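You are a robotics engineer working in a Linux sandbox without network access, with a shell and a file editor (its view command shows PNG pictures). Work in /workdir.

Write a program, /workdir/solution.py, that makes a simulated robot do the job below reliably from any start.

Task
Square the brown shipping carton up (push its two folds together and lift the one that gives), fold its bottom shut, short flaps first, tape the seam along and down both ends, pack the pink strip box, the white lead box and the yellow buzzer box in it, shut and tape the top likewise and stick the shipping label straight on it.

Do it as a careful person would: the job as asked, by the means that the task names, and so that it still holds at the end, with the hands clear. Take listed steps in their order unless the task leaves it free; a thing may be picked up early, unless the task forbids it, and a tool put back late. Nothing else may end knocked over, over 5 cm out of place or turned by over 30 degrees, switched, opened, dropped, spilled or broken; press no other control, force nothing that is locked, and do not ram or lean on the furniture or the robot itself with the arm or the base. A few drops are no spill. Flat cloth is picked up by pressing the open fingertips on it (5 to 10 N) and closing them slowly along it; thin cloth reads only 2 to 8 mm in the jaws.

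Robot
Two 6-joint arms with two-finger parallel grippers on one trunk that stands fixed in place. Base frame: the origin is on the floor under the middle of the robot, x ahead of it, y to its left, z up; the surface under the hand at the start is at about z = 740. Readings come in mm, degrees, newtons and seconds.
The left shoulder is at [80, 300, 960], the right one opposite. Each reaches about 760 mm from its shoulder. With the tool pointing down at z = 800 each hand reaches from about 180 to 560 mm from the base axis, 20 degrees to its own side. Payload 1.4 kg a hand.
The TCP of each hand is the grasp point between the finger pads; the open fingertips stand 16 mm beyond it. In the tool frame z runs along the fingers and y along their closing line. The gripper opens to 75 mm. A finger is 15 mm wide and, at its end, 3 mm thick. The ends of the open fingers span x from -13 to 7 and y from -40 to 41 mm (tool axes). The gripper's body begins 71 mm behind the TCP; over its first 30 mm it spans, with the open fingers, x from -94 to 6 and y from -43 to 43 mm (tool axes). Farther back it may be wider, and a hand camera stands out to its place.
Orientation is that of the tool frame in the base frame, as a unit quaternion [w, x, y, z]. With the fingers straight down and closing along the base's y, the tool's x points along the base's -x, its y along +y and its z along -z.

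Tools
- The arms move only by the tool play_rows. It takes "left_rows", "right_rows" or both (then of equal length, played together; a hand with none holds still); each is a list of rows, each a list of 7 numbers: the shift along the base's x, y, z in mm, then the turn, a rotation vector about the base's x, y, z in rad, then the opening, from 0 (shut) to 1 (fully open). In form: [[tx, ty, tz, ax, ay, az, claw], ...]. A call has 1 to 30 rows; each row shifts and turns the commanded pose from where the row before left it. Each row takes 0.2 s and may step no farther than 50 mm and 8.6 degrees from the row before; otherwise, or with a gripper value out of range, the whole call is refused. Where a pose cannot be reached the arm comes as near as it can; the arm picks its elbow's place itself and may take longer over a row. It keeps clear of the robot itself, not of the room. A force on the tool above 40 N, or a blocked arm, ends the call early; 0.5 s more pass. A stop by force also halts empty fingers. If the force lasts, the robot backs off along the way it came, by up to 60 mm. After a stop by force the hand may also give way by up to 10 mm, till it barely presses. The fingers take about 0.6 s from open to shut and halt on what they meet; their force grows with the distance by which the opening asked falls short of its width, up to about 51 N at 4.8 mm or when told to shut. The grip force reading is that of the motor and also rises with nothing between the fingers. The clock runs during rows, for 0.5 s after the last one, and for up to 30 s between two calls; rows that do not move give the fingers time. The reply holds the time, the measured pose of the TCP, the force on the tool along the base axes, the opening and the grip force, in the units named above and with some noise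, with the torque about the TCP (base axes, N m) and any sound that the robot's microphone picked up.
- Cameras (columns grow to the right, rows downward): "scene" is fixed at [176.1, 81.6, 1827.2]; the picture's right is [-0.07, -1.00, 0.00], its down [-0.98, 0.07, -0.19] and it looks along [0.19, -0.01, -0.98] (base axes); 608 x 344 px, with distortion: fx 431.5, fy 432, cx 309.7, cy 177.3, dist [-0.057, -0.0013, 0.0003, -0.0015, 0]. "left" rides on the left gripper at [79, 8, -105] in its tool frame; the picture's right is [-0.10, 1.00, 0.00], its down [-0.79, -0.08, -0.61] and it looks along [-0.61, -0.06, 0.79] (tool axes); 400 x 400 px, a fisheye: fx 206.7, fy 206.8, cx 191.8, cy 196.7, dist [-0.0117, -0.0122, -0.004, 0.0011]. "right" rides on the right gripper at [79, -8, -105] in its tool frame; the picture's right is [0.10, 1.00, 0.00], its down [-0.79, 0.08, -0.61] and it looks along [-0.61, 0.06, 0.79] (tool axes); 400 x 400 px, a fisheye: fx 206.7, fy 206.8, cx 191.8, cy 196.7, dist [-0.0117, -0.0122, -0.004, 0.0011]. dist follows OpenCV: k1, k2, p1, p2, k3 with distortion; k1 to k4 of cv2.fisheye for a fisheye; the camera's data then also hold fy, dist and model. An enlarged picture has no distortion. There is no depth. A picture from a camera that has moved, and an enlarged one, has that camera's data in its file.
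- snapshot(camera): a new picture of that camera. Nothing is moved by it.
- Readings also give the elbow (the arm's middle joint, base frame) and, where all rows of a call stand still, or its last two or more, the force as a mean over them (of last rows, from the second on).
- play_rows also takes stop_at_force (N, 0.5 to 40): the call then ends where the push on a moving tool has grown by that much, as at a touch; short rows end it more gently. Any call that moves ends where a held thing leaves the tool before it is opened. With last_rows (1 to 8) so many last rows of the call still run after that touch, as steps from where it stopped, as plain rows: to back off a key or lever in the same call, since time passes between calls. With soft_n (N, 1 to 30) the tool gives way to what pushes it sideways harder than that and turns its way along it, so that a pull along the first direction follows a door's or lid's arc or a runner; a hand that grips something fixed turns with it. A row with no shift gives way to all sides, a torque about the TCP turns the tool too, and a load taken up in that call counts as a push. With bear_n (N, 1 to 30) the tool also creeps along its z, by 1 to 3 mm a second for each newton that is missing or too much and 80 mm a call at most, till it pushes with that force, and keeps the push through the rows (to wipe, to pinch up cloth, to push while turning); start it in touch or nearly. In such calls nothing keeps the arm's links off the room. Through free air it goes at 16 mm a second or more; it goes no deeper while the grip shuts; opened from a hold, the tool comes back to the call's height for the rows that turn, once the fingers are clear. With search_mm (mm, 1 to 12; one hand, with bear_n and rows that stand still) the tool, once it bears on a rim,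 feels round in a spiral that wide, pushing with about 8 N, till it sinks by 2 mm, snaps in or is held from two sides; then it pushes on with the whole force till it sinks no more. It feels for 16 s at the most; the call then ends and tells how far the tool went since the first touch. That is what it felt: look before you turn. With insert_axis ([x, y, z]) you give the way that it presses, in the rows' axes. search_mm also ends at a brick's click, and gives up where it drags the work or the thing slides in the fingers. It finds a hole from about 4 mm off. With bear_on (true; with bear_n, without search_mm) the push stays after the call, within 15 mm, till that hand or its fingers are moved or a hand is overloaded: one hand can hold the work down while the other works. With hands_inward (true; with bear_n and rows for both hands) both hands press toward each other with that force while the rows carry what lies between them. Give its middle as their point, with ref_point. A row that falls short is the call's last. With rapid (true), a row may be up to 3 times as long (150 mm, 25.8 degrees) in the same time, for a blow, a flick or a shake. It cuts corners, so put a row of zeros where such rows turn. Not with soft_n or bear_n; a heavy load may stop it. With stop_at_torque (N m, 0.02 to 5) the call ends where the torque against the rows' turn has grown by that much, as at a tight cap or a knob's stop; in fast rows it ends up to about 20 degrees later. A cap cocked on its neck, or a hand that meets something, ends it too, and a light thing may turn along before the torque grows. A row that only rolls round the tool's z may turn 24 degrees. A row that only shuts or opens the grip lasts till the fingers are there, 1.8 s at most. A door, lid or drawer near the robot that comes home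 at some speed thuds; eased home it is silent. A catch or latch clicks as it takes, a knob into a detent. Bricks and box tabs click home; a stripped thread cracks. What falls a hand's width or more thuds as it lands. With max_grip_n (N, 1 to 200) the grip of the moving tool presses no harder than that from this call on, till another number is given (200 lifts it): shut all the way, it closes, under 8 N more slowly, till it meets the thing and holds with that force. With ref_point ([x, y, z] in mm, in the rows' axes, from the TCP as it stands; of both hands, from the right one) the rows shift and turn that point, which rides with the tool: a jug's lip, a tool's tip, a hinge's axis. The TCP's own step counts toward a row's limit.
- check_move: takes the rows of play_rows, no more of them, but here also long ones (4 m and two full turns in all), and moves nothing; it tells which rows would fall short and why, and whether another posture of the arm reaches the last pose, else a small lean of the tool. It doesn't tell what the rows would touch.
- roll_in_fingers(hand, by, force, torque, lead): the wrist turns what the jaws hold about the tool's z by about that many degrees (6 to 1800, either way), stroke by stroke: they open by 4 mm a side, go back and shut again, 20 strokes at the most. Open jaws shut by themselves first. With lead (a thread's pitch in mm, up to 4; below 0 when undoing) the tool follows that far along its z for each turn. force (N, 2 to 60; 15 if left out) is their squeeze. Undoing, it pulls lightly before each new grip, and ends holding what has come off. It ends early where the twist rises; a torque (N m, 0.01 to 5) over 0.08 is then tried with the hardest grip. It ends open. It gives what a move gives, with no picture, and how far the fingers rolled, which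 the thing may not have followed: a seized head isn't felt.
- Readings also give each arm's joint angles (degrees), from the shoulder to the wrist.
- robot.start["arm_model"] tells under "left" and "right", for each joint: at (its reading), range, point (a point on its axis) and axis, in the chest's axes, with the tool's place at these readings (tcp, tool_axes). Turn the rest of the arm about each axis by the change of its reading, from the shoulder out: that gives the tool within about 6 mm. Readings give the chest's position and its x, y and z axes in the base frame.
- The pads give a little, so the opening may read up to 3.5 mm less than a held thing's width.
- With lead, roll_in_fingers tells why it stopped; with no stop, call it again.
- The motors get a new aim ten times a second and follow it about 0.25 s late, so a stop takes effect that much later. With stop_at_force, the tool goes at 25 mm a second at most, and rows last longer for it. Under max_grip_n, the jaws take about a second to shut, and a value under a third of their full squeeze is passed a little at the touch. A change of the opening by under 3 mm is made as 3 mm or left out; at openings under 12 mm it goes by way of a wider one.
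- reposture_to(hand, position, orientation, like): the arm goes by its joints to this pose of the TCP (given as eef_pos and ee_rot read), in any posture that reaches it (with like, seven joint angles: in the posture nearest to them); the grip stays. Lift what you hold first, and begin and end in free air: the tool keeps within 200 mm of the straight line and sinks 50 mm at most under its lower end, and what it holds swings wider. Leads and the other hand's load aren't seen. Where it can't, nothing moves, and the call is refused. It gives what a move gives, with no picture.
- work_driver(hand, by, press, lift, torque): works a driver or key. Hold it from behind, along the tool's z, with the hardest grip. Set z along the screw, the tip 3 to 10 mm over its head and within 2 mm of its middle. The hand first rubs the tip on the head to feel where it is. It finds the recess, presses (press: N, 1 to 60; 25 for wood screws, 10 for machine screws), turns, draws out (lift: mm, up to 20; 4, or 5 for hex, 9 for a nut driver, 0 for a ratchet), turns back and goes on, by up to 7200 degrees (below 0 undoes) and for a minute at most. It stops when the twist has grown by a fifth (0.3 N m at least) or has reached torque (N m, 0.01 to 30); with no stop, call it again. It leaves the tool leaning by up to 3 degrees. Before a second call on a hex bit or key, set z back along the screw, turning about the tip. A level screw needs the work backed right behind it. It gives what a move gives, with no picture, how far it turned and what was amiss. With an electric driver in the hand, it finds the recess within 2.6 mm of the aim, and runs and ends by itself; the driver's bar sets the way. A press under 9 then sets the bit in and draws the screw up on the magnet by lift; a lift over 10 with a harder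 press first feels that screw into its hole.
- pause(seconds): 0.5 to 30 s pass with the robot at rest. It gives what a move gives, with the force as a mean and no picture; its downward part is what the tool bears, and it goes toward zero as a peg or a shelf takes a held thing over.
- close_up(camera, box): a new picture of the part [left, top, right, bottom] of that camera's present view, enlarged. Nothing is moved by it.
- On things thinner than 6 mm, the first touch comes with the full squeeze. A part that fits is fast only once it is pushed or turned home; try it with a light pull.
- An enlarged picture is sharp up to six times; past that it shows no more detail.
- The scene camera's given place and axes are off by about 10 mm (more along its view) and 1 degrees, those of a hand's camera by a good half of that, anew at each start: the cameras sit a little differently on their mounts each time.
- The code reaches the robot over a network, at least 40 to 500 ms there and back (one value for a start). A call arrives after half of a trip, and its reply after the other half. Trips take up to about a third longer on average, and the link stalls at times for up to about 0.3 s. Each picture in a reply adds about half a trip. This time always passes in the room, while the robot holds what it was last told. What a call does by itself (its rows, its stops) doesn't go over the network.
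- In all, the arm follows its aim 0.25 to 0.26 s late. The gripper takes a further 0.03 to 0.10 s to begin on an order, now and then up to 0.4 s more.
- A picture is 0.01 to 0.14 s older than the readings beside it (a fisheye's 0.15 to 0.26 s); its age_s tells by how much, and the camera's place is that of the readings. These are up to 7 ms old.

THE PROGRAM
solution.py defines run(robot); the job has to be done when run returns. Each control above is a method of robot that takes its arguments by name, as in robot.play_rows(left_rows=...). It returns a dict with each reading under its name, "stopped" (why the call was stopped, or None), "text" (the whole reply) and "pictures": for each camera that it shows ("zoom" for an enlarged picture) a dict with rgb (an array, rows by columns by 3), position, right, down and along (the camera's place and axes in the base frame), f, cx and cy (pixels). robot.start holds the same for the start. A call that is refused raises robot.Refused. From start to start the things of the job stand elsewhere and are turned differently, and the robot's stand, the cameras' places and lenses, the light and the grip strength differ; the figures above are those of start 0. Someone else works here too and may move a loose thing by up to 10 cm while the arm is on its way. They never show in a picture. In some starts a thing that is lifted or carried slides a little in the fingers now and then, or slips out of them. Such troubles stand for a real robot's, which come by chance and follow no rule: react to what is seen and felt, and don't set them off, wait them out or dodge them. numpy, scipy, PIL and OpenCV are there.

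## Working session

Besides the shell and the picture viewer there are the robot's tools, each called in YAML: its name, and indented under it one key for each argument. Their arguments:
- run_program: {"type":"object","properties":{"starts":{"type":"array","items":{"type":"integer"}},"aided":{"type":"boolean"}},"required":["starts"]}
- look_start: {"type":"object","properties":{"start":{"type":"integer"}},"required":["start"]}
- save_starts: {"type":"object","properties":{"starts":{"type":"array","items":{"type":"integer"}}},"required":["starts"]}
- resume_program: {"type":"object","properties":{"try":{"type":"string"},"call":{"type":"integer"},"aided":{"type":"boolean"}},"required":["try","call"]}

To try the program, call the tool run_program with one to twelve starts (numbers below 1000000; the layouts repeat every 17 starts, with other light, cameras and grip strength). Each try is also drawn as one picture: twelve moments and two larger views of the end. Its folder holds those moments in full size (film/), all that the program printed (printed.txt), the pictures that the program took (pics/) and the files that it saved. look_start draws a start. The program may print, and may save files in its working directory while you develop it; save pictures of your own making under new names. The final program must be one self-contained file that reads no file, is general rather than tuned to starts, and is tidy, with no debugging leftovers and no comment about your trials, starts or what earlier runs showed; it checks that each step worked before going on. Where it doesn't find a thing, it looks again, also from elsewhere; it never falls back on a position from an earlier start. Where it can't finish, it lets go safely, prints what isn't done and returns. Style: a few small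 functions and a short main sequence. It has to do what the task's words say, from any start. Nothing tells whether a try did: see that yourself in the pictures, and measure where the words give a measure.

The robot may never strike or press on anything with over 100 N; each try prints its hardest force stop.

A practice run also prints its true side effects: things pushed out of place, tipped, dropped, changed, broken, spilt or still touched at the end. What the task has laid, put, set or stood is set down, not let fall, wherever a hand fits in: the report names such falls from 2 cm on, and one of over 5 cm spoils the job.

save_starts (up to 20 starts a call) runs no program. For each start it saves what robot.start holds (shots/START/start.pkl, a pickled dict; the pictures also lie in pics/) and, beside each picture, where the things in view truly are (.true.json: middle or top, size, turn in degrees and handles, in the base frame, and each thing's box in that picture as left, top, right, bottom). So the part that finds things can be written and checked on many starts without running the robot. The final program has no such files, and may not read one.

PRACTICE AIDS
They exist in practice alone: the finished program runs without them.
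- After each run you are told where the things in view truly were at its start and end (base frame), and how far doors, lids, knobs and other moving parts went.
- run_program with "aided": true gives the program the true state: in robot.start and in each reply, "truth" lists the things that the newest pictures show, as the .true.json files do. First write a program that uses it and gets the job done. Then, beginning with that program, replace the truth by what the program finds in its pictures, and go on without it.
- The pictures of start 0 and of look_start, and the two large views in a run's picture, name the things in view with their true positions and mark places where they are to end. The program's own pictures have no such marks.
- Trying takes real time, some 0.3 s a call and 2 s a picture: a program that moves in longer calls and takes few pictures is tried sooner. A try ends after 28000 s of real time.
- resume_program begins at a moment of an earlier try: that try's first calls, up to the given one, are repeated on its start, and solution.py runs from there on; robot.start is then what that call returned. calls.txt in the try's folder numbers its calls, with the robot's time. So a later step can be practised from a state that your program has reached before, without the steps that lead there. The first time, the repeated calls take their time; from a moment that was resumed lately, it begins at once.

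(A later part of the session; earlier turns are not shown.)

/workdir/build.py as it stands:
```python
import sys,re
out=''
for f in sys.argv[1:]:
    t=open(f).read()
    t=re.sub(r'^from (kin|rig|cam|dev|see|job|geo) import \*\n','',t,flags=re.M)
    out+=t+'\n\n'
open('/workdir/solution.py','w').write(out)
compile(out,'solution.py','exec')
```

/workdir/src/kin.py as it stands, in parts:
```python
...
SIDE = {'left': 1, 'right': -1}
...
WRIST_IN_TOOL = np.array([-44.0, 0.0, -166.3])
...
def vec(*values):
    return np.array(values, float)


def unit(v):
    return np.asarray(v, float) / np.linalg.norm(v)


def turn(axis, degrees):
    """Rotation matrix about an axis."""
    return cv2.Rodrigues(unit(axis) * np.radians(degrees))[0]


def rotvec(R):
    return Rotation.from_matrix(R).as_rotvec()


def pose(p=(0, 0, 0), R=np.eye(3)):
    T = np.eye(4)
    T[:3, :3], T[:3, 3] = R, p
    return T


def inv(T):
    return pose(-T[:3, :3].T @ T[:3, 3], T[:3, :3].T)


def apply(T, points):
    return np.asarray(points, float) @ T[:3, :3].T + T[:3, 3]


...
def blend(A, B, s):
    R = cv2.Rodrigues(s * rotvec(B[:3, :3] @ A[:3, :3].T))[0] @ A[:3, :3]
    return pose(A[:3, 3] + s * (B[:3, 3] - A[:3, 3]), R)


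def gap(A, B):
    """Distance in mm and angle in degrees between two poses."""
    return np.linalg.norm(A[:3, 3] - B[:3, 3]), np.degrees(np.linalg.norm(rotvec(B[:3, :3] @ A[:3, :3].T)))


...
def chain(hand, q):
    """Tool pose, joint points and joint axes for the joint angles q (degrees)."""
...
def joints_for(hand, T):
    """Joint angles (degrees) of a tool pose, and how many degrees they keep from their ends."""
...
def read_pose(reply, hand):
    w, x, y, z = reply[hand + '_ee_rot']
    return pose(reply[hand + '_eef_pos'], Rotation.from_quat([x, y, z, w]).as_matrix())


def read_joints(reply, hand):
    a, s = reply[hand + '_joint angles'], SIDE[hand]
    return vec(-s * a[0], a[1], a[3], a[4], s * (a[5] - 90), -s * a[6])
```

```bash
cd /workdir; cat runs/003_start0/pics/002_zoom.json; echo; cat > src/dev.py <<'EOF'
import pickle, os, time
np.set_printoptions(precision=1,suppress=True,linewidth=200)
class Dev:
    """Plain motion helper for experiments."""
    def __init__(s, robot, cmd=None):
        s.robot=robot; s.r=robot.start
        s.cmd=cmd or {h:read_pose(s.r,h) for h in SIDE}
        s.claw={h:min(1,s.r[h+'_grip_width']/75) for h in SIDE}
        s.log=[]
    def play(s,paths,claw={},say=True,**o):
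        n=max(len(p) for p in paths.values())
        for i in range(0,n,30):
            rows={}
            for h,p in paths.items():
                p=list(p)+[p[-1]]*(n-len(p)); s.claw[h]=claw.get(h,s.claw[h]); rows[h+'_rows']=[]
                for T in p[i:i+30]:
                    q,m=joints_for(h,T)
                    if m<0: print('UNREACH',h,T[:3,3],q)
                    A=s.cmd[h]; rows[h+'_rows'].append([float(v) for v in list(T[:3,3]-A[:3,3])+list(rotvec(T[:3,:3]@A[:3,:3].T))+[s.claw[h]]]); s.cmd[h]=T
            s.r=r=s.robot.play_rows(**rows,**o)
            s.log.append(({h:s.cmd[h] for h in SIDE},r))
            if r['stopped'] or 'reach' in r['text']: print('!!',r['stopped'],[l for l in r['text'].split('\n') if 'reach' in l]); break
        if say:
            for h in paths:
                m=read_pose(r,h); print(h[0],r['time'],'at',m[:3,3],'err',m[:3,3]-s.cmd[h][:3,3],'F',r[h+'_wrist_force'],'w',r[h+'_grip_width'])
        return r
    def go(s,T,claw={},mm=30,deg=6,still=0,**o):
        n=max(int(max(gap(s.cmd[h],T[h])[0]/mm,gap(s.cmd[h],T[h])[1]/deg))+1 for h in T)
        return s.play({h:[blend(s.cmd[h],T[h],(k+1)/n) for k in range(n)]+[T[h]]*still for h in T},claw,**o)
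    def goq(s,Q,claw={},deg=3,still=0,**o):
        q0={h:joints_for(h,s.cmd[h])[0] for h in Q}
        n=max(int(np.abs(Q[h]-q0[h]).max()/deg)+1 for h in Q)
        return s.play({h:[chain(h,q0[h]+(Q[h]-q0[h])*min(1,(k+1)/n))[0] for k in range(n+still)] for h in Q},claw,**o)
EOF
cat > src/exp2.py <<'EOF'
def run(robot):
    d=Dev(robot); rng=np.random.default_rng(1); out=[]
    T={t['name']:t for t in robot.start['truth']}
    c=vec(430,0,750)
    park={h:vec(35*SIDE[h],5,95,75,0,0) for h in SIDE}
    d.goq(park)
    out.append(('scene',robot.snapshot(camera='scene'),dict(d.cmd)))
    for h in SIDE:
        k=0
        while k<22:
            q=rng.uniform([-70,-20,30,-60,-70,-110],[70,70,140,85,70,110]); P=chain(h,q)[0]
            cam=apply(P,(79,0,-105)); look=P[:3,:3]@vec(-0.45,0,0.89)
            if not(900<P[2,3]<1080 and cam[2]>920 and apply(P,WRIST_IN_TOOL)[2]>960 and 220<P[0,3]<480 and -80<P[1,3]*SIDE[h]<350 and unit(c-cam)@look>0.88): continue
            q0=joints_for(h,d.cmd[h])[0]
            mid=[chain(h,q0+(q-q0)*t)[0] for t in np.linspace(0,1,12)]
            if min(m[2,3] for m in mid)<860 or max(m[0,3] for m in mid)>520: continue
            d.goq({h:q},still=2,deg=3.5); k+=1
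            out.append((h,robot.snapshot(camera=h),dict(d.cmd)))
            out.append(('log',d.r,dict(d.cmd)))
        d.goq({h:park[h]})
    pickle.dump((robot.start,out),open('cal.pkl','wb'))
EOF
python3 build.py src/kin.py src/dev.py src/exp2.py
```

```text
{"position": [176.1, 81.6, 1827.2], "right": [-0.0672, -0.9977, 0.0], "down": [-0.9786, 0.0659, -0.1948], "along": [0.1943, -0.0131, -0.9808], "f": 1214.7, "cx": 431.7, "cy": 506.8, "age_s": 0.123}
```

run_program:
  starts: [0]
  aided: true

```text
start 0: the program ran to its end; ended at 289 s after 104 calls; force stops 0; side effects: none; picture: runs/005_start0/film.png
truly, at the start (base frame, mm): pink strip box middle [420.0, 270.0, 758.0], turned 171.0 degrees; brown shipping carton inside top [348.0, 84.0, 818.0], turned -87.0 degrees; white lead box middle [317.0, 406.0, 759.0], turned -175.0 degrees; yellow buzzer box middle [477.0, 471.0, 757.0], turned 65.0 degrees; shipping label middle [613.0, -229.0, 815.0], turned -101.0 degrees; brown shipping carton back bottom flap middle [311.0, -68.0, 751.0], turned to 0.0 degrees (shut 90.0, open 0.0); brown shipping carton front bottom flap middle [303.0, 81.0, 742.0], turned to 0.0 degrees (shut 90.0, open 0.0); brown shipping carton left bottom flap middle [306.0, 117.0, 748.0], turned to 0.0 degrees (shut 90.0, open 0.0); brown shipping carton back wall middle [400.0, -64.0, 751.0], turned to 178.0 degrees (shut 90.0, open 0.0); brown shipping carton left wall middle [390.0, 121.0, 748.0], turned to 2.0 degrees (shut 90.0, open 0.0); brown shipping carton back top flap middle [489.0, -59.0, 751.0], turned to 0.0 degrees (shut 90.0, open 0.0); brown shipping carton front top flap middle [481.0, 91.0, 742.0], turned to 0.0 degrees (shut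 90.0, open 0.0); brown shipping carton left top flap middle [475.0, 126.0, 748.0], turned to 0.0 degrees (shut 90.0, open 0.0)
truly, at the end (base frame, mm): brown shipping carton middle [392.0, 86.0, 742.0], turned -87.0 degrees; pink strip box middle [420.0, 270.0, 758.0], turned 171.0 degrees; brown shipping carton inside top [348.0, 84.0, 818.0], turned -87.0 degrees; white lead box middle [317.0, 406.0, 759.0], turned -175.0 degrees; yellow buzzer box middle [477.0, 471.0, 757.0], turned 65.0 degrees; shipping label middle [613.0, -229.0, 815.0], turned -101.0 degrees; red tape gun middle [542.0, -391.0, 769.0], turned -10.0 degrees; brown shipping carton right bottom flap middle [317.0, -103.0, 744.0], turned to -0.0 degrees (shut 90.0, open 0.0); brown shipping carton left bottom flap middle [306.0, 117.0, 748.0], turned to 0.0 degrees (shut 90.0, open 0.0); brown shipping carton left wall middle [390.0, 121.0, 748.0], turned to 2.0 degrees (shut 90.0, open 0.0); brown shipping carton right wall middle [402.0, -99.0, 744.0], turned to 2.0 degrees (shut 90.0, open 0.0)
truly, parts that move: brown shipping carton back bottom flap turns from 90 (shut) to 0 (open) degrees: 0 at the start, 0 to 0 on the way, 0 at the end; brown shipping carton front bottom flap turns from 90 (shut) to 0 (open) degrees: 0 at the start, 0 to 0 on the way, 0 at the end; brown shipping carton left bottom flap turns from 90 (shut) to 0 (open) degrees: 0 at the start, 0 to 0 on the way, 0 at the end; brown shipping carton back wall turns from 90 (shut) to 0 (open) degrees: 178 at the start, 178 to 178 on the way, 178 at the end; brown shipping carton left wall turns from 90 (shut) to 0 (open) degrees: 2 at the start, 2 to 2 on the way, 2 at the end; brown shipping carton back top flap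 turns from 90 (shut) to 0 (open) degrees: 0 at the start, 0 to 0 on the way, 0 at the end; brown shipping carton front top flap turns from 90 (shut) to 0 (open) degrees: 0 at the start, 0 to 0 on the way, 0 at the end; brown shipping carton left top flap turns from 90 (shut) to 0 (open) degrees: 0 at the start, 0 to 0 on the way, 0 at the end
, 0.0, -1.4] w 75.0
l 108.5 at [374.7   0.6 923.7] err [1.  0.7 6.1] F [1.1, -0.1, 1.9] w 75.0
l 114.3 at [478.1  86.4 973.5] err [-1.3 -4.5  6.5] F [-8.0, 2.6, -3.3] w 75.0
l 119.6 at [ 369.4  263.1 1000.2] err [ 1.7 -1.1 -6.1] F [2.7, 1.9, 1.0] w 75.0
l 123.0 at [294.   91.8 978.5] err [-4.5  1.8  3.3] F [-3.5, 0.3, -1.0] w 75.0
l 125.5 at [271.6 165.1 985.1] err [ 3.2 -3.9 -0.1] F [2.9, -0.6, 0.4] w 75.0
l 131.8 at [ 260.5  150.5 1052.5] err [ 0.1 -0.8 -3.5] F [2.5, 0.3, -0.2] w 75.0
l 137.1 at [366.4 231.3 999.8] err [-5.5 -6.1  3.1] F [-3.4, -1.5, -1.6] w 75.0
l 140.7 at [285.8 452.2 991.6] err [ 3.1 -3.7 -4.8] F [2.7, -0.2, 0.3] w 75.0
r 147.3 at [309.8 -63.7 955.2] err [-0.2  2.4  4.8] F [0.4, -0.3, 1.9] w 75.0
r 153.2 at [ 372.9 -178.9  924.9] err [-0.7 -2.1 -5.7] F [4.8, 0.4, 0.2] w 75.0
r 157.2 at [ 329.1 -244.7 1042.2] err [ 1.4 -1.7 -4.3] F [2.9, -1.3, -0.2] w 75.0
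r 165.5 at [420.4 -74.2 957.2] err [-1.4  0.8  5.1] F [-5.2, -3.6, -1.8] w 75.0
r 174.9 at [ 351.9   -5.5 1024.2] err [ 5.2 -0.5 -4.2] F [3.5, 1.9, 2.1] w 75.0
r 179.9 at [ 294.6  -20.2 1029.7] err [ 1.4 -3.9 -0.1] F [-3.0, -2.6, -2.9] w 75.0
r 188.9 at [ 452.3 -137.5  919.5] err [-1.1 -1.2  1.4] F [-4.3, -4.4, -0.2] w 75.0
r 197.9 at [ 233.9 -171.8 1019.1] err [6.3 1.  0.3] F [3.3, 1.0, 1.5] w 75.0
r 204.6 at [ 289.  -322.8 1051. ] err [ 0.2  3.7 -6.4] F [0.5, 0.2, -1.4] w 75.0
r 210.8 at [ 283.6 -216.1 1039.5] err [-4.4 -2.7 -1.3] F [-1.9, -2.1, -3.1] w 75.0
r 214.8 at [ 336.7 -278.8  935.6] err [-1.3 -0.7  2.5] F [-0.3, 1.5, 1.5] w 75.0
r 219.9 at [263.1 -12.  971.4] err [ 0.5  1.5 -1.6] F [3.3, 0.8, 1.1] w 75.0
r 227.9 at [373.1  30.1 941.5] err [-0.9  0.   4.7] F [-3.7, -6.9, -1.6] w 75.0
r 234.0 at [ 339.1 -302.8 1023.4] err [ 2.2 -3.3 -2. ] F [2.3, -1.1, 1.8] w 75.0
r 237.4 at [ 341.4 -325.7  926.5] err [1.5 0.3 5.2] F [-0.4, -0.9, 2.4] w 75.0
r 242.5 at [ 328.8 -279.   925.1] err [-1.7 -1.3 -2.2] F [-4.0, 1.6, -1.5] w 75.0
r 248.3 at [ 320.  -239.1  903.4] err [-0.5  0.3  0.6] F [-4.1, -0.1, 0.1] w 75.0
r 254.0 at [ 225.9 -131.2 1020.2] err [ 1.9  0.  -5.7] F [0.0, -0.2, -1.9] w 75.0
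r 262.0 at [ 394.2  -75.9 1065.9] err [ 2.4 -0.6 -4.8] F [2.3, 1.1, 1.5] w 75.0
r 273.2 at [ 303.4  -55.7 1002.7] err [ 2.3 -0.9  5.2] F [0.2, 0.5, 1.9] w 75.0
r 279.1 at [324.3   3.9 973. ] err [-1.6 -0.6  2.8] F [-2.3, -5.7, -2.2] w 75.0
r 283.1 at [351.    5.5 933.6] err [ 0.8 -0.  -5.9] F [3.0, 4.4, 0.7] w 75.0
r 289.0 at [ 283.5 -457.2  988.6] err [ 0.8 -1.3 -7.8] F [0.5, -0.1, -1.5] w 75.0
```

```bash
cd /workdir; cat > src/cam.py <<'EOF'
from kin import *


class View:
    """A picture with its lens and its pose T (camera to base frame)."""

    def __init__(self, picture):
        self.rgb = np.ascontiguousarray(picture['rgb'])
        u, _, vt = np.linalg.svd(np.column_stack([picture[k] for k in ('right', 'down', 'along')]))
        self.T = pose(picture['position'], u @ vt)
        self.f = vec(picture['f'], picture.get('fy', picture['f']))
        self.c = vec(picture['cx'], picture['cy'])
        self.model, self.dist = picture.get('model'), np.asarray(picture.get('dist', []), float)

    def project(self, points, T=None):
        """Pixels of points in the base frame; nan where the lens cannot see them."""
        p = apply(inv(self.T if T is None else T), points)
        side = np.maximum(np.hypot(p[..., 0], p[..., 1]), 1e-9)
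        angle, k = np.arctan2(side, p[..., 2]), self.dist
        if self.model == 'fisheye':
            a = angle ** 2
            r = angle * (1 + a * (k[0] + a * (k[1] + a * (k[2] + a * k[3]))))
            xy = p[..., :2] * np.where(angle < 1.25, r / side, np.nan)[..., None]
        else:
            xy = p[..., :2] / np.where(angle < 1.05, p[..., 2], np.nan)[..., None]
            if len(k):
                x, y = xy[..., 0], xy[..., 1]
                a = x * x + y * y
                g = 1 + a * (k[0] + a * (k[1] + a * k[4]))
                xy = np.stack([x * g + 2 * k[2] * x * y + k[3] * (a + 2 * x * x),
                               y * g + 2 * k[3] * x * y + k[2] * (a + 2 * y * y)], -1)
        return xy * self.f + self.c

    def rays(self, pixels):
        """Unit directions in the base frame through these pixels."""
        px = np.asarray(pixels, float).reshape(-1, 1, 2)
        K = np.array([[self.f[0], 0, self.c[0]], [0, self.f[1], self.c[1]], [0, 0, 1]])
        undo = cv2.fisheye.undistortPoints if self.model == 'fisheye' else cv2.undistortPoints
        xy = undo(px, K, self.dist if len(self.dist) else np.zeros(5)).reshape(-1, 2)
        d = np.column_stack([xy, np.ones(len(xy))]) @ self.T[:3, :3].T
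        return d / np.linalg.norm(d, axis=1, keepdims=True)

    def on_level(self, pixels, z):
        """Where the rays through these pixels meet the height z."""
        d = self.rays(pixels)
        return self.T[:3, 3] + d * ((z - self.T[2, 3]) / d[:, 2])[:, None]
EOF
cat > lib.py <<'EOF'
import sys,pickle,glob,json,os; sys.path.insert(0,'/workdir/src')
from kin import *
from cam import *
np.set_printoptions(precision=2,suppress=True,linewidth=200)
def lastrun(): return sorted(glob.glob('/workdir/runs/*'))[-1]
def draw(v,segs,T=None,scale=1,col=(255,0,255),im=None):
    if im is None: im=cv2.resize(v.rgb[:,:,::-1],None,fx=scale,fy=scale,interpolation=cv2.INTER_CUBIC)
    for a,b in segs:
        px=v.project(np.linspace(a,b,12),T)
        for p,q in zip(px[:-1],px[1:]):
            if np.isfinite(p+q).all() and np.abs(p).max()<5000: cv2.line(im,tuple(((p+.5)*scale*16-8).astype(int)),tuple(((q+.5)*scale*16-8).astype(int)),col,1,cv2.LINE_AA,4)
    return im
def grid(ims,cols,out='/workdir/pics/m.png'):
    H=max(i.shape[0] for i in ims); W=max(i.shape[1] for i in ims); rows=(len(ims)+cols-1)//cols
    o=np.zeros((rows*H,cols*W,3),np.uint8)
    for k,i in enumerate(ims): o[k//cols*H:k//cols*H+i.shape[0],k%cols*W:k%cols*W+i.shape[1]]=i
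    cv2.imwrite(out,o)
def loop(pts): return [(np.array(pts[i],float),np.array(pts[(i+1)%len(pts)],float)) for i in range(len(pts))]
def place(T,segs): return [(apply(T,a),apply(T,b)) for a,b in segs]
def boxsegs(size):
    l,w,h=np.array(size)/2; top=[(l,w,h),(-l,w,h),(-l,-w,h),(l,-w,h)]; bot=[(x,y,-h) for x,y,_ in top]
    return loop(top)+loop(bot)+[(vec(*a),vec(*b)) for a,b in zip(top,bot)]
EOF
python3 - <<'EOF'
from lib import *
st,out=pickle.load(open('runs/005_start0/cal.pkl','rb'))
C=pose((392,86,740),turn(Z,-87))
segs=place(C,loop([(-110,-127,4),(110,-127,4),(260,-127,13),(260,127,13),(110,127,4),(-110,127,4)]))
for t in st['truth']:
    if 'box' in t['name']: segs+=place(pose(t['centre'],turn(Z,t['yaw'])),boxsegs(t['size']))
ims=[]
for n,r,c in out:
    if n in SIDE: ims.append(draw(View(r['pictures'][n]),segs))
grid(ims[:6]+ims[22:28],4)
EOF
```

```text
(no output)
```

View /workdir/pics/m.png

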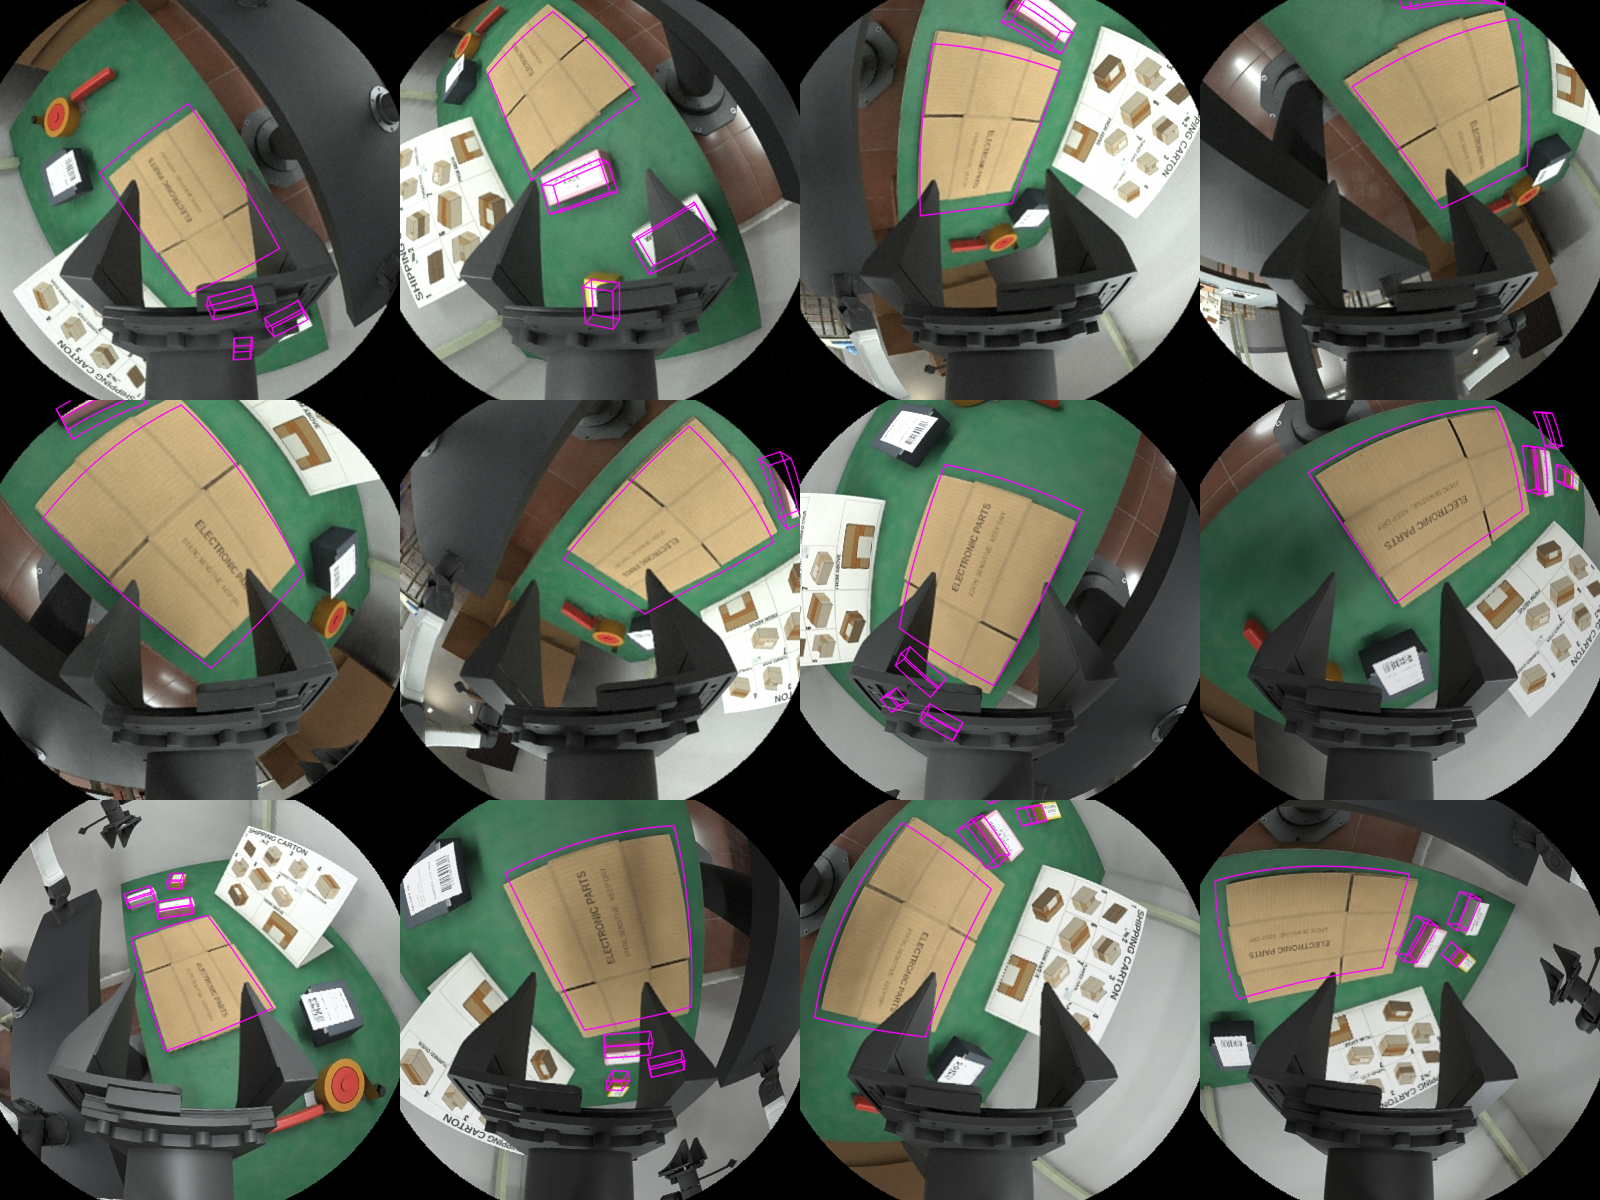

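```bash
cd /workdir; cat > calfit.py <<'EOF'
from lib import *
from scipy.ndimage import map_coordinates
def chroma(v):
    f=cv2.GaussianBlur(v.rgb.astype(np.float32),(0,0),0.6); s=f.sum(2)+15
    return (f[...,0]-f[...,1])/s, s/3
def samples(segs,step=8):
    P=[];D=[]
    for a,b in segs:
        n=max(2,int(np.linalg.norm(b-a)/step)); t=(np.arange(n)+.5)/n
        P.append(a+np.outer(t,b-a)); D.append(np.tile(unit(b-a),(n,1)))
    return np.vstack(P),np.vstack(D)
def search(v,T,P,D,R,kind,ch):
    px=v.project(P,T); t=v.project(P+D,T)-px; t/=np.linalg.norm(t,axis=1,keepdims=True); n=np.stack([-t[:,1],t[:,0]],1)  # outward for ccw loops seen from above
    s=np.arange(-R-3,R+3.01,.5); xy=np.nan_to_num(px[:,None]+s[None,:,None]*n[:,None],nan=-50)
    rg=map_coordinates(ch[0],[xy[...,1],xy[...,0]],order=1,cval=np.nan); br=map_coordinates(ch[1],[xy[...,1],xy[...,0]],order=1,cval=np.nan)
    i=slice(0,-12);o=slice(12,None)
    if kind=='carton': ok=(rg[:,i]>0.03)&(rg[:,o]<-0.07); g=rg[:,5:-7]-rg[:,7:-5]
    if kind=='table': ok=(rg[:,i]<-0.07)&(rg[:,o]>-0.02)&(br[:,o]>25); g=-(rg[:,5:-7]-rg[:,7:-5])
    if kind=='leaflet': ok=(br[:,i]>150)&(np.abs(rg[:,i])<.03)&(br[:,i]-br[:,o]>25); g=br[:,5:-7]-br[:,7:-5]
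    if kind=='carton': 
        red=map_coordinates(v.rgb[...,0].astype(np.float32),[xy[...,1],xy[...,0]],order=1); g=red[:,5:-7]-red[:,7:-5]
    g=np.nan_to_num(g); sc=np.where(ok,g,-1); k=sc.argmax(1); good=(sc.max(1)>0)&(k>0)&(k<sc.shape[1]-1); k=np.clip(k,1,sc.shape[1]-2); r=np.arange(len(k))
    a,b,c=g[r,k-1],g[r,k],g[r,k+1]; off=s[6:-6][k]+.5*np.clip(.5*(a-c)/np.minimum(a-2*b+c,-1e-6),-1,1)
    return good,px+off[:,None]*n,n
def delta(x): return pose(x[:3],cv2.Rodrigues(np.radians(x[3:6]))[0])
def carton_segs(C,g=(0,0,0)):
    a=-110-g[0];b=260+g[1];w=127.5+g[2]
    return place(C,[(vec(a,-w,4),vec(40,-w,4)),(vec(45,-w,12),vec(b,-w,12)),(vec(b,-w,13),vec(b,w,13)),(vec(b,w,12),vec(45,w,12)),(vec(40,w,4),vec(a,w,4)),(vec(a,w,6),vec(a,-w,6))])
def leaflet_segs(x):
    T=pose(x[:3],turn(Z,x[3])@turn(X,x[4])); w,h=x[5]/2,x[6]/2
    return place(T,loop([(-w,-h,0),(w,-h,0),(w,h,0),(-w,h,0)]))
if __name__=='__main__':
    run=sys.argv[1]; C=pose((float(sys.argv[2]),float(sys.argv[3]),740),turn(Z,float(sys.argv[4])))
    st,out=pickle.load(open(run+'/cal.pkl','rb'))
    V=[(n,View(r['pictures'][n]),r,c) for n,r,c in out if n in SIDE]
    res=[];ims=[]
    for n,v,r,c in V:
        ch=chroma(v); P,D=samples(carton_segs(C)); x=np.zeros(6)
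        for R in (22,12,6,3,3):
            g,q,nn=search(v,v.T@delta(x),P,D,R,'carton',ch)
            f=lambda x:np.r_[np.nan_to_num(((v.project(P[g],v.T@delta(x))-q[g])*nn[g]).sum(1)),x[:3]/(5 if R>6 else 20),x[3:]/5]
            s=least_squares(f,x,loss='soft_l1',f_scale=max(.5,R/10)); x=s.x
        print(n,read_joints(r,n).round(0),x,g.sum(),np.std(s.fun[:-6]).round(2))
        res.append(x); ims.append(draw(v,carton_segs(C),v.T@delta(x)))
    pickle.dump(res,open(run+'/fit0.pkl','wb'))
EOF
python3 calfit.py runs/005_start0 392 86 -87
```

```text
Traceback (most recent call last):
  File "/workdir/calfit.py", line 43, in <module>
    print(n,read_joints(r,n).round(0),x,g.sum(),np.std(s.fun[:-6]).round(2))
            ~~~~~~~~~~~^^^^^
  File "/workdir/src/kin.py", line 116, in read_joints
    a, s = reply[hand + '_joint angles'], SIDE[hand]
           ~~~~~^^^^^^^^^^^^^^^^^^^^^^^^
KeyError: 'left_joint angles'
```

```bash
cd /workdir; sed -i 's/V=\[(n,View(r\[.pictures.\]\[n\]),r,c) for n,r,c in out if n in SIDE\]/V=[(n,View(r["pictures"][n]),out[i+1][1],c) for i,(n,r,c) in enumerate(out) if n in SIDE]/' calfit.py; python3 calfit.py runs/005_start0 392 86 -87; python3 -c "
from lib import *
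st,out=pickle.load(open('runs/005_start0/cal.pkl','rb')); print(out[1][1].keys())"
```

```text
left [ -39.   16.   82.   69.  -25. -105.] [  7.73 -10.38  -3.     0.16  -2.94  -0.73] 90 0.46
left [ 30.  23. 104.  76. -36. -22.] [14.3   2.47  6.14 -2.46 -2.16  1.28] 148 0.59
left [-54.  -5. 107.  61.  18.  17.] [-9.05  2.35  1.51 -3.12  1.41 -0.66] 141 0.52
left [-28. -16. 133.  50. -17.  82.] [-5.15  5.51  3.86 -0.79  2.5   2.98] 142 0.73
left [-58.  21. 104.  45.  22.  64.] [-2.58  8.27  4.81 -1.76  2.6   0.38] 134 0.6
left [-39.   6.  98.  65. -19.   5.] [-6.38 -2.31  4.24 -3.05 -0.42  1.12] 137 0.55
left [-29.  -6. 119.  51. -31.  12.] [-4.18 -3.23  2.96 -2.99 -0.57  1.65] 135 0.66
left [-40.   7.  98.  67.  27.  31.] [-10.11  -0.28   0.94  -2.85   2.36  -0.61] 116 0.67
left [-51.  37.  71.  54.  10.  12.] [-9.85  1.46  4.84 -2.91  1.3   0.09] 97 0.5
left [-42.  18. 113.  22.  22.  65.] [-6.78 12.02  1.26 -1.31  3.31  1.35] 110 0.73
left [ -21.   -1.  134.   18.  -30. -104.] [ 11.25 -12.74  -9.61  -0.61  -3.31  -0.32] 131 0.6
left [  2.  -5. 117.  74. -25. 100.] [-3.6   1.22  1.09  0.26  2.15  3.71] 137 0.6
left [-31. -12. 131.  41.   3.   4.] [-3.22 -4.01  1.28 -3.52  0.12 -0.44] 133 0.72
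left [ -4.   3. 115.  55.  -2.  73.] [-4.71 -0.33 -0.4  -1.28  2.88  2.37] 104 0.63
left [ -9.  18.  98.  70. -46. -90.] [11.78  1.17  0.91  0.25 -3.45  0.48] 120 0.5
left [-26.  18. 118.   5. -37. -59.] [-2.72 -2.03 -3.45 -1.07 -2.2   0.17] 88 0.54
left [-22.  47.  39.  80.  -9. -16.] [-25.98  -5.58  -5.67  -3.35   1.63   1.63] 106 0.47
left [ 22.  10. 110.  58. -57. -23.] [ 8.03  2.54 -4.03 -1.16 -2.03  1.87] 145 0.76
left [-14.  15. 108.  60. -55. -16.] [ 2.99 -6.49  0.35 -1.93 -1.85  1.83] 127 0.77
left [ -1.  14. 109.  80. -50.  -4.] [13.44 -4.07  3.67 -2.14 -2.38  2.15] 119 0.36
left [  5. -11. 127.  78. -61. -88.] [18.98  0.06 -1.29 -0.09 -3.66  1.74] 123 0.54
left [ 10.  15.  95.  72. -41. -17.] [ 7.24 -2.75 -0.47 -2.21 -1.96  1.52] 144 0.62
right [ 62.  20.  94.  66. -29. -45.] [-3.82 -9.47 -1.84  1.47  2.18  0.35] 117 0.66
right [  7.  14. 105.  52.  21.  37.] [ 2.65  3.75  1.24  1.83 -2.32 -0.36] 149 0.72
right [-26.   2. 123.  77.  66.  74.] [10.78 -2.64  2.14  0.06 -2.2   0.66] 138 0.5
right [ 35.  43.  50.  84.   2. -35.] [-2.06 -5.87 -4.6   1.55  0.65  1.27] 141 0.66
right [ 36.  -4. 115.  27.   9.  94.] [ 0.7   4.9   9.8  -0.15 -3.35 -1.65] 135 0.74
right [36.  6. 93. 57. 23. 31.] [-1.95  4.29 -1.66  2.06 -2.65  0.05] 144 0.65
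right [ 37.  30.  88.  58. -24. -92.] [ 8.15  4.08 -2.62  1.61  1.13  1.56] 57 0.66
right [ 25. -11. 106.  78.   6.  32.] [-0.7   4.13  0.09  2.15 -1.77 -0.91] 139 0.63
right [  5. -17. 103.  79.  -1. -64.] [ 8.88 -7.26  4.48 -0.15  0.83  0.85] 106 0.56
right [17. -8. 97. 79. -1. 21.] [-3.17 -0.4  -0.06  2.05 -1.06 -0.45] 148 0.66
right [-26.  18. 115.  66.  44.  49.] [10.96  1.06 -0.07  0.92 -2.14  0.31] 148 0.66
right [ 41. -12. 131.  25.  15.  93.] [ 3.47  0.67  8.88 -0.75 -3.77 -1.52] 134 0.44
right [ 59.  51.  46.  80. -32. -13.] [-7.31 -7.05  2.23  2.3   1.23 -0.42] 136 0.55
right [-18. -14. 113.  67.  44. -98.] [ 7.86 -6.19  4.41 -0.88 -0.4   2.32] 146 0.54
right [ -2. -12. 129.  43.   8. -73.] [ 1.72 -4.39  3.34 -0.07  1.22  1.77] 103 0.78
right [-17.   2. 122.  48.  37.  -5.] [ 4.83  3.69  1.38  1.86 -1.1   1.12] 140 0.74
right [  2.  10. 113.  66.  33. -83.] [ 3.4  -3.96  0.14 -0.33 -0.15  1.4 ] 124 0.71
right [36. -2. 98. 80. 15. -4.] [-3.85  0.47 -4.36  2.22 -0.75  0.76] 132 0.64
right [  37.   -8.  107.   41.    7. -108.] [12.2  -9.8   2.14 -1.42  1.18  2.04] 142 0.54
right [ 20.  -5. 126.  21.  48.  49.] [-9.79  7.01  1.66  1.32 -1.91  1.59] 102 0.62
right [ 61.  39.  58.  82. -32.   8.] [-7.96 -3.5   2.36  2.39  0.43 -0.98] 137 0.7
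right [ 42.  15. 100.  37.  -1.  50.] [-2.24  1.14  3.71  2.16 -2.62 -2.04] 146 0.62
dict_keys(['stopped', 'text', 'taken', 'truth', 'pictures'])
```

```bash
cd /workdir; cat > calfit2.py <<'EOF'
from calfit import *
run=sys.argv[1]; C0=pose((float(sys.argv[2]),float(sys.argv[3]),740),turn(Z,float(sys.argv[4])))
st,out=pickle.load(open(run+'/cal.pkl','rb')); res=pickle.load(open(run+'/fit0.pkl','rb'))
V=[(n,View(r["pictures"][n]),out[i+1][1],c) for i,(n,r,c) in enumerate(out) if n in SIDE]
obs=[]
def gravity(h,q):
    T,P,A=chain(h,q)
    ms=[(1.3,(P[1]+P[2])/2,1),(0.9,(P[2]+P[3])/2,2),(0.45,(P[3]+P[4])/2,3),(0.35,apply(T,(-44,0,-150)),4),(0.55,apply(T,(-44,0,-90)),5),(0.1,apply(T,(70,0,-110)),5)]
    return np.array([sum(m*9.81*np.cross(c-P[j],-Z)@A[j]/1000 for m,c,k in ms if k>=j) for j in range(6)])
for (n,v,r,c),x in zip(V,res):
    P,D=samples(carton_segs(C0)); g,q,nn=search(v,v.T@delta(x),P,D,3,'carton',chroma(v))
    Tr=read_pose(r,n); Q=joints_for(n,Tr)[0]
    obs.append(dict(n=n,v=v,g=g,q=q[g],nn=nn[g],Q=Q,M=inv(Tr)@v.T,tau=gravity(n,Q),dq=joints_for(n,c[n])[0]-Q,x=x))
def model(o,p,mode):
    q=o['Q']+p[:6]
    if 'g' in mode: q=q+p[12:18]*o['tau']
    if 'b' in mode: q=q+p[18:24]*np.tanh(o['tau']/0.05)
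    if 'f' in mode: q=q+p[24:30]*np.sign(o['dq'])
    return chain(o['n'],q)[0]@o['M']@delta(p[6:12])
for mode in ['','g','gb','gbf']:
    def f(p,split=False):
        C=C0@delta(vec(p[60],p[61],0,0,0,p[62])); r=[]
        P=samples(carton_segs(C0))[0]; L=apply(inv(C0),P); L=L+np.stack([np.where(L[:,0]<-109,-p[63],np.where(L[:,0]>259,p[64],0)),np.where(np.abs(L[:,1])>127,np.sign(L[:,1])*p[65],0),0*L[:,0]],1); P=apply(C,L)
        for o in obs:
            pp=p[:30] if o['n']=='left' else p[30:60]
            r.append(np.nan_to_num(((o['v'].project(P[o['g']],model(o,pp,mode))-o['q'])*o['nn']).sum(1)))
        if split: return r
        pri=np.r_[[3]*6,[3]*3,[1]*3,[2]*6,[1]*12]
        return np.r_[np.concatenate(r),p[:30]/pri,p[30:60]/pri,p[60:63]*10,p[63:]/3]
    s=least_squares(f,np.zeros(66),loss='soft_l1',f_scale=1,max_nfev=12); p=s.x
    print(mode,'rms',np.std(np.concatenate(f(p,True))).round(3),p[60:])
    print(p[:30].reshape(5,6)); print(p[30:60].reshape(5,6))
    print(np.array([np.std(a) for a in f(p,True)]).round(1))
EOF
time python3 calfit2.py runs/005_start0 392 86 -87
```

```text
 rms 0.909 [  2.47   4.25  -2.44 -11.51  11.22  -0.13]
[[-2.04  0.45 -0.28 -3.28 -0.71 -0.1 ]
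 [-0.03  1.88 -0.59 -0.04  0.22  0.56]
 [ 0.   -0.   -0.    0.   -0.    0.  ]
 [ 0.    0.    0.   -0.   -0.   -0.  ]
 [ 0.   -0.   -0.    0.    0.   -0.  ]]
[[-2.7   0.74  0.27  2.41  0.21  0.64]
 [ 0.72 -1.82 -2.61 -0.65 -0.06 -0.73]
 [-0.   -0.    0.    0.    0.   -0.  ]
 [ 0.    0.   -0.   -0.    0.    0.  ]
 [-0.   -0.    0.   -0.   -0.    0.  ]]
[0.6 1.4 0.7 0.9 0.7 0.7 0.8 0.8 0.8 1.1 0.9 0.8 0.9 0.7 0.8 0.9 0.9 1.1 0.8 0.8 0.7 0.7 0.7 0.8 0.9 0.7 0.8 0.8 1.4 0.7 0.8 0.7 1.1 0.5 0.7 0.8 1.1 1.1 1.4 0.7 0.8 1.1 0.9 0.9]
g rms 0.798 [  0.99   2.16  -2.53 -14.77  12.16  -0.8 ]
[[-2.31 -0.82 -0.38 -3.   -0.65  0.13]
 [ 0.57  0.74  3.7   0.18  0.26  0.14]
 [-0.    0.07  0.08  0.63  1.03  0.81]
 [-0.    0.    0.   -0.   -0.    0.  ]
 [ 0.    0.    0.   -0.    0.    0.  ]]
[[-2.63 -0.7  -0.1   2.79  0.25  0.76]
 [ 1.37 -4.01  2.04 -0.42 -0.1  -0.76]
 [-0.    0.08  0.13  0.63  1.44  3.71]
 [-0.   -0.    0.   -0.    0.   -0.  ]
 [ 0.   -0.   -0.    0.   -0.    0.  ]]
[0.6 0.9 0.5 0.8 0.7 0.6 0.7 0.7 1.1 1.1 0.9 0.7 0.7 0.7 0.8 1.  0.9 1.2 0.8 0.5 0.6 0.7 0.8 0.8 0.6 0.7 0.8 0.7 1.2 0.7 0.8 0.7 0.7 0.5 0.6 0.8 1.1 0.8 0.9 0.7 0.6 0.9 0.8 0.7]
gb rms 0.781 [  0.4    1.55  -2.57 -15.11  12.11  -0.96]
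[[-2.34 -0.74 -0.25 -3.06 -0.66  0.18]
 [ 0.7   0.84  3.4   0.17  0.25  0.09]
 [-0.    0.08  0.09  0.57  1.57 -0.47]
 [ 0.   -0.12 -0.08  0.03 -0.16  0.15]
 [-0.   -0.    0.   -0.   -0.   -0.  ]]
[[-2.58 -0.72  0.07  2.68  0.27  0.85]
 [ 1.29 -3.7   2.36 -0.39 -0.07 -0.73]
 [ 0.    0.09  0.13  0.44  1.18 -0.33]
 [-0.   -0.24  0.07  0.13  0.1   0.24]
 [ 0.   -0.   -0.   -0.   -0.    0.  ]]
[0.6 1.  0.5 0.8 0.7 0.6 0.7 0.7 0.9 1.1 0.8 0.6 0.7 0.7 0.7 1.  0.7 1.2 0.8 0.5 0.6 0.7 0.9 0.7 0.6 0.7 0.7 0.7 1.3 0.7 0.7 0.7 0.7 0.5 0.6 0.7 1.  0.8 0.8 0.7 0.6 0.8 0.7 0.7]
gbf rms 0.722 [  0.64   2.19  -2.61 -15.58  11.73  -1.21]
[[-2.38 -0.45 -0.63 -3.12 -0.63  0.24]
 [ 0.48  0.96  3.39  0.11  0.32  0.12]
 [-0.    0.07  0.16  0.43  0.81 -0.94]
 [ 0.   -0.06 -0.22  0.03  0.    0.13]
 [-0.16 -0.03 -0.04 -0.03 -0.08 -0.12]]
[[-2.6  -0.76 -0.    2.64  0.29  1.2 ]
 [ 1.1  -3.25  3.39 -0.29  0.08 -1.03]
 [-0.    0.1   0.14  0.47  1.09 -1.17]
 [ 0.   -0.27  0.08  0.12  0.15  0.14]
 [-0.1  -0.05 -0.01 -0.05 -0.02 -0.02]]
[0.5 0.7 0.5 0.9 0.7 0.6 0.7 0.6 0.6 0.8 0.8 0.7 0.7 0.7 0.6 0.7 0.7 1.1 0.8 0.6 0.6 0.6 0.8 0.7 0.6 0.7 0.7 0.7 1.1 0.7 0.6 0.7 0.7 0.5 0.6 0.6 1.  0.8 0.6 0.7 0.6 0.9 0.7 0.7]
real	0m15.328s
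user	0m19.266s
sys	0m0.156s
```

```bash
cd /workdir; python3 - <<'EOF'
from lib import *
st,out=pickle.load(open('runs/005_start0/cal.pkl','rb'))
for h in SIDE:
    A=[];B=[];S=[];qp=None
    for i,(n,r,c) in enumerate(out):
        if n!=h: continue
        r=out[i+1][1]; q=read_joints(r,h); qc=joints_for(h,c[h])[0]; T,P,ax=chain(h,q)
        tau=np.array([np.cross(ax[j],T[:3,3]-P[j])@r[h+'_wrist_force']/1000+ax[j]@r[h+'_torque'] for j in range(6)])
        if qp is not None: A.append(q-qc);B.append(tau);S.append(qc-qp)
        qp=qc
    A,B,S=map(np.array,(A,B,S))
    for j in range(6):
        k=np.polyfit(np.radians(A[:,j]),B[:,j],1); big=np.abs(S[:,j])>6
        print(h,j,'Kp,c',k,'res',np.std(B[:,j]-np.polyval(k,np.radians(A[:,j]))).round(2),'lag+',A[big&(S[:,j]>0),j].round(1),'lag-',A[big&(S[:,j]<0),j].round(1))
EOF
```

```text
left 0 Kp,c [5.06 0.01] res 0.55 lag+ [-0.1 -0.3 -0.5 -0.4 -0.3 -0.2  0.  -0.4 -0.5 -0.5 -0.5] lag- [0.5 0.2 0.5 0.1 0.1 0.3 0.4]
left 1 Kp,c [-13.24   0.13] res 0.4 lag+ [-1.1 -1.  -1.1 -1.3 -0.7 -0.8 -1.5 -0.9 -1. ] lag- [0.6 0.9 1.2 0.6 1.2 1.  0.7 1.  0.4]
left 2 Kp,c [74.72 -0.25] res 0.37 lag+ [-0.5 -1.  -0.8 -1.  -0.5 -0.6 -0.4 -0.2 -0.3] lag- [1.4 1.2 1.5 1.  1.  1.  1.3 1. ]
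left 3 Kp,c [-25.78   0.13] res 0.69 lag+ [-0.6 -0.9 -0.9 -0.2 -0.6 -0.7 -1.1 -1. ] lag- [ 0.8  1.   0.8  0.4  1.3  0.7  0.8 -0.3  0.3]
left 4 Kp,c [ 6.28 -0.02] res 0.16 lag+ [-1.  -0.9 -1.  -1.  -0.8 -0.5 -0.2 -0.6 -0.8] lag- [0.8 0.5 0.6 0.9 0.5 0.8 1.1 1.  1.2]
left 5 Kp,c [ 2.66 -0.  ] res 0.1 lag+ [-0.4 -0.4 -0.7 -1.  -0.7 -0.6 -0.4 -0.9 -0.9 -0.8 -0.4 -0.7 -1.2] lag- [ 0.7  0.3  0.3  0.8  0.4  0.7 -0.1  0.2]
right 0 Kp,c [30.35 -0.15] res 0.41 lag+ [-0.1 -0.2 -0.4 -0.2 -0.2 -0.3 -0.7 -0.3] lag- [0.1 0.  0.2 0.4 0.2 0.3 0.2 0.  0.2]
right 1 Kp,c [-13.2    0.14] res 0.37 lag+ [-0.7 -1.2 -0.9 -0.4 -0.7 -0.5 -0.4 -0.6 -0.9] lag- [0.9 1.1 1.3 1.2 1.3 1.4 1.5 1.5]
right 2 Kp,c [68.44  0.49] res 0.8 lag+ [-0.1 -0.9 -1.1 -1.2 -0.7 -0.9 -1.3 -0.9 -0.6 -1.4 -1.3] lag- [-0.1  1.2 -0.6  0.4  0.6  0.1  0.3]
right 3 Kp,c [-30.03   0.26] res 0.8 lag+ [ 0.1  0.3 -0.8 -0.3  0.6 -0.2 -0.5  0.  -0.1] lag- [0.3 0.6 0.8 0.6 0.5 0.8 0.6 1.7 1.1]
right 4 Kp,c [ 0.99 -0.03] res 0.15 lag+ [-0.8 -1.5 -0.6 -0.9 -0.8 -1.1 -1.3 -1.  -0.8 -0.8] lag- [0.7 1.1 0.7 1.  1.1 0.5 0.9 0.7 1.3]
right 5 Kp,c [1.14 0.05] res 0.11 lag+ [-0.5 -1.3 -0.7 -0.7 -0.5 -0.7 -0.6 -0.4 -0.7 -1.1 -1.1 -0.7] lag- [0.4 0.7 0.5 0.6 0.4 0.6 0.6 0.5 0.1]
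```

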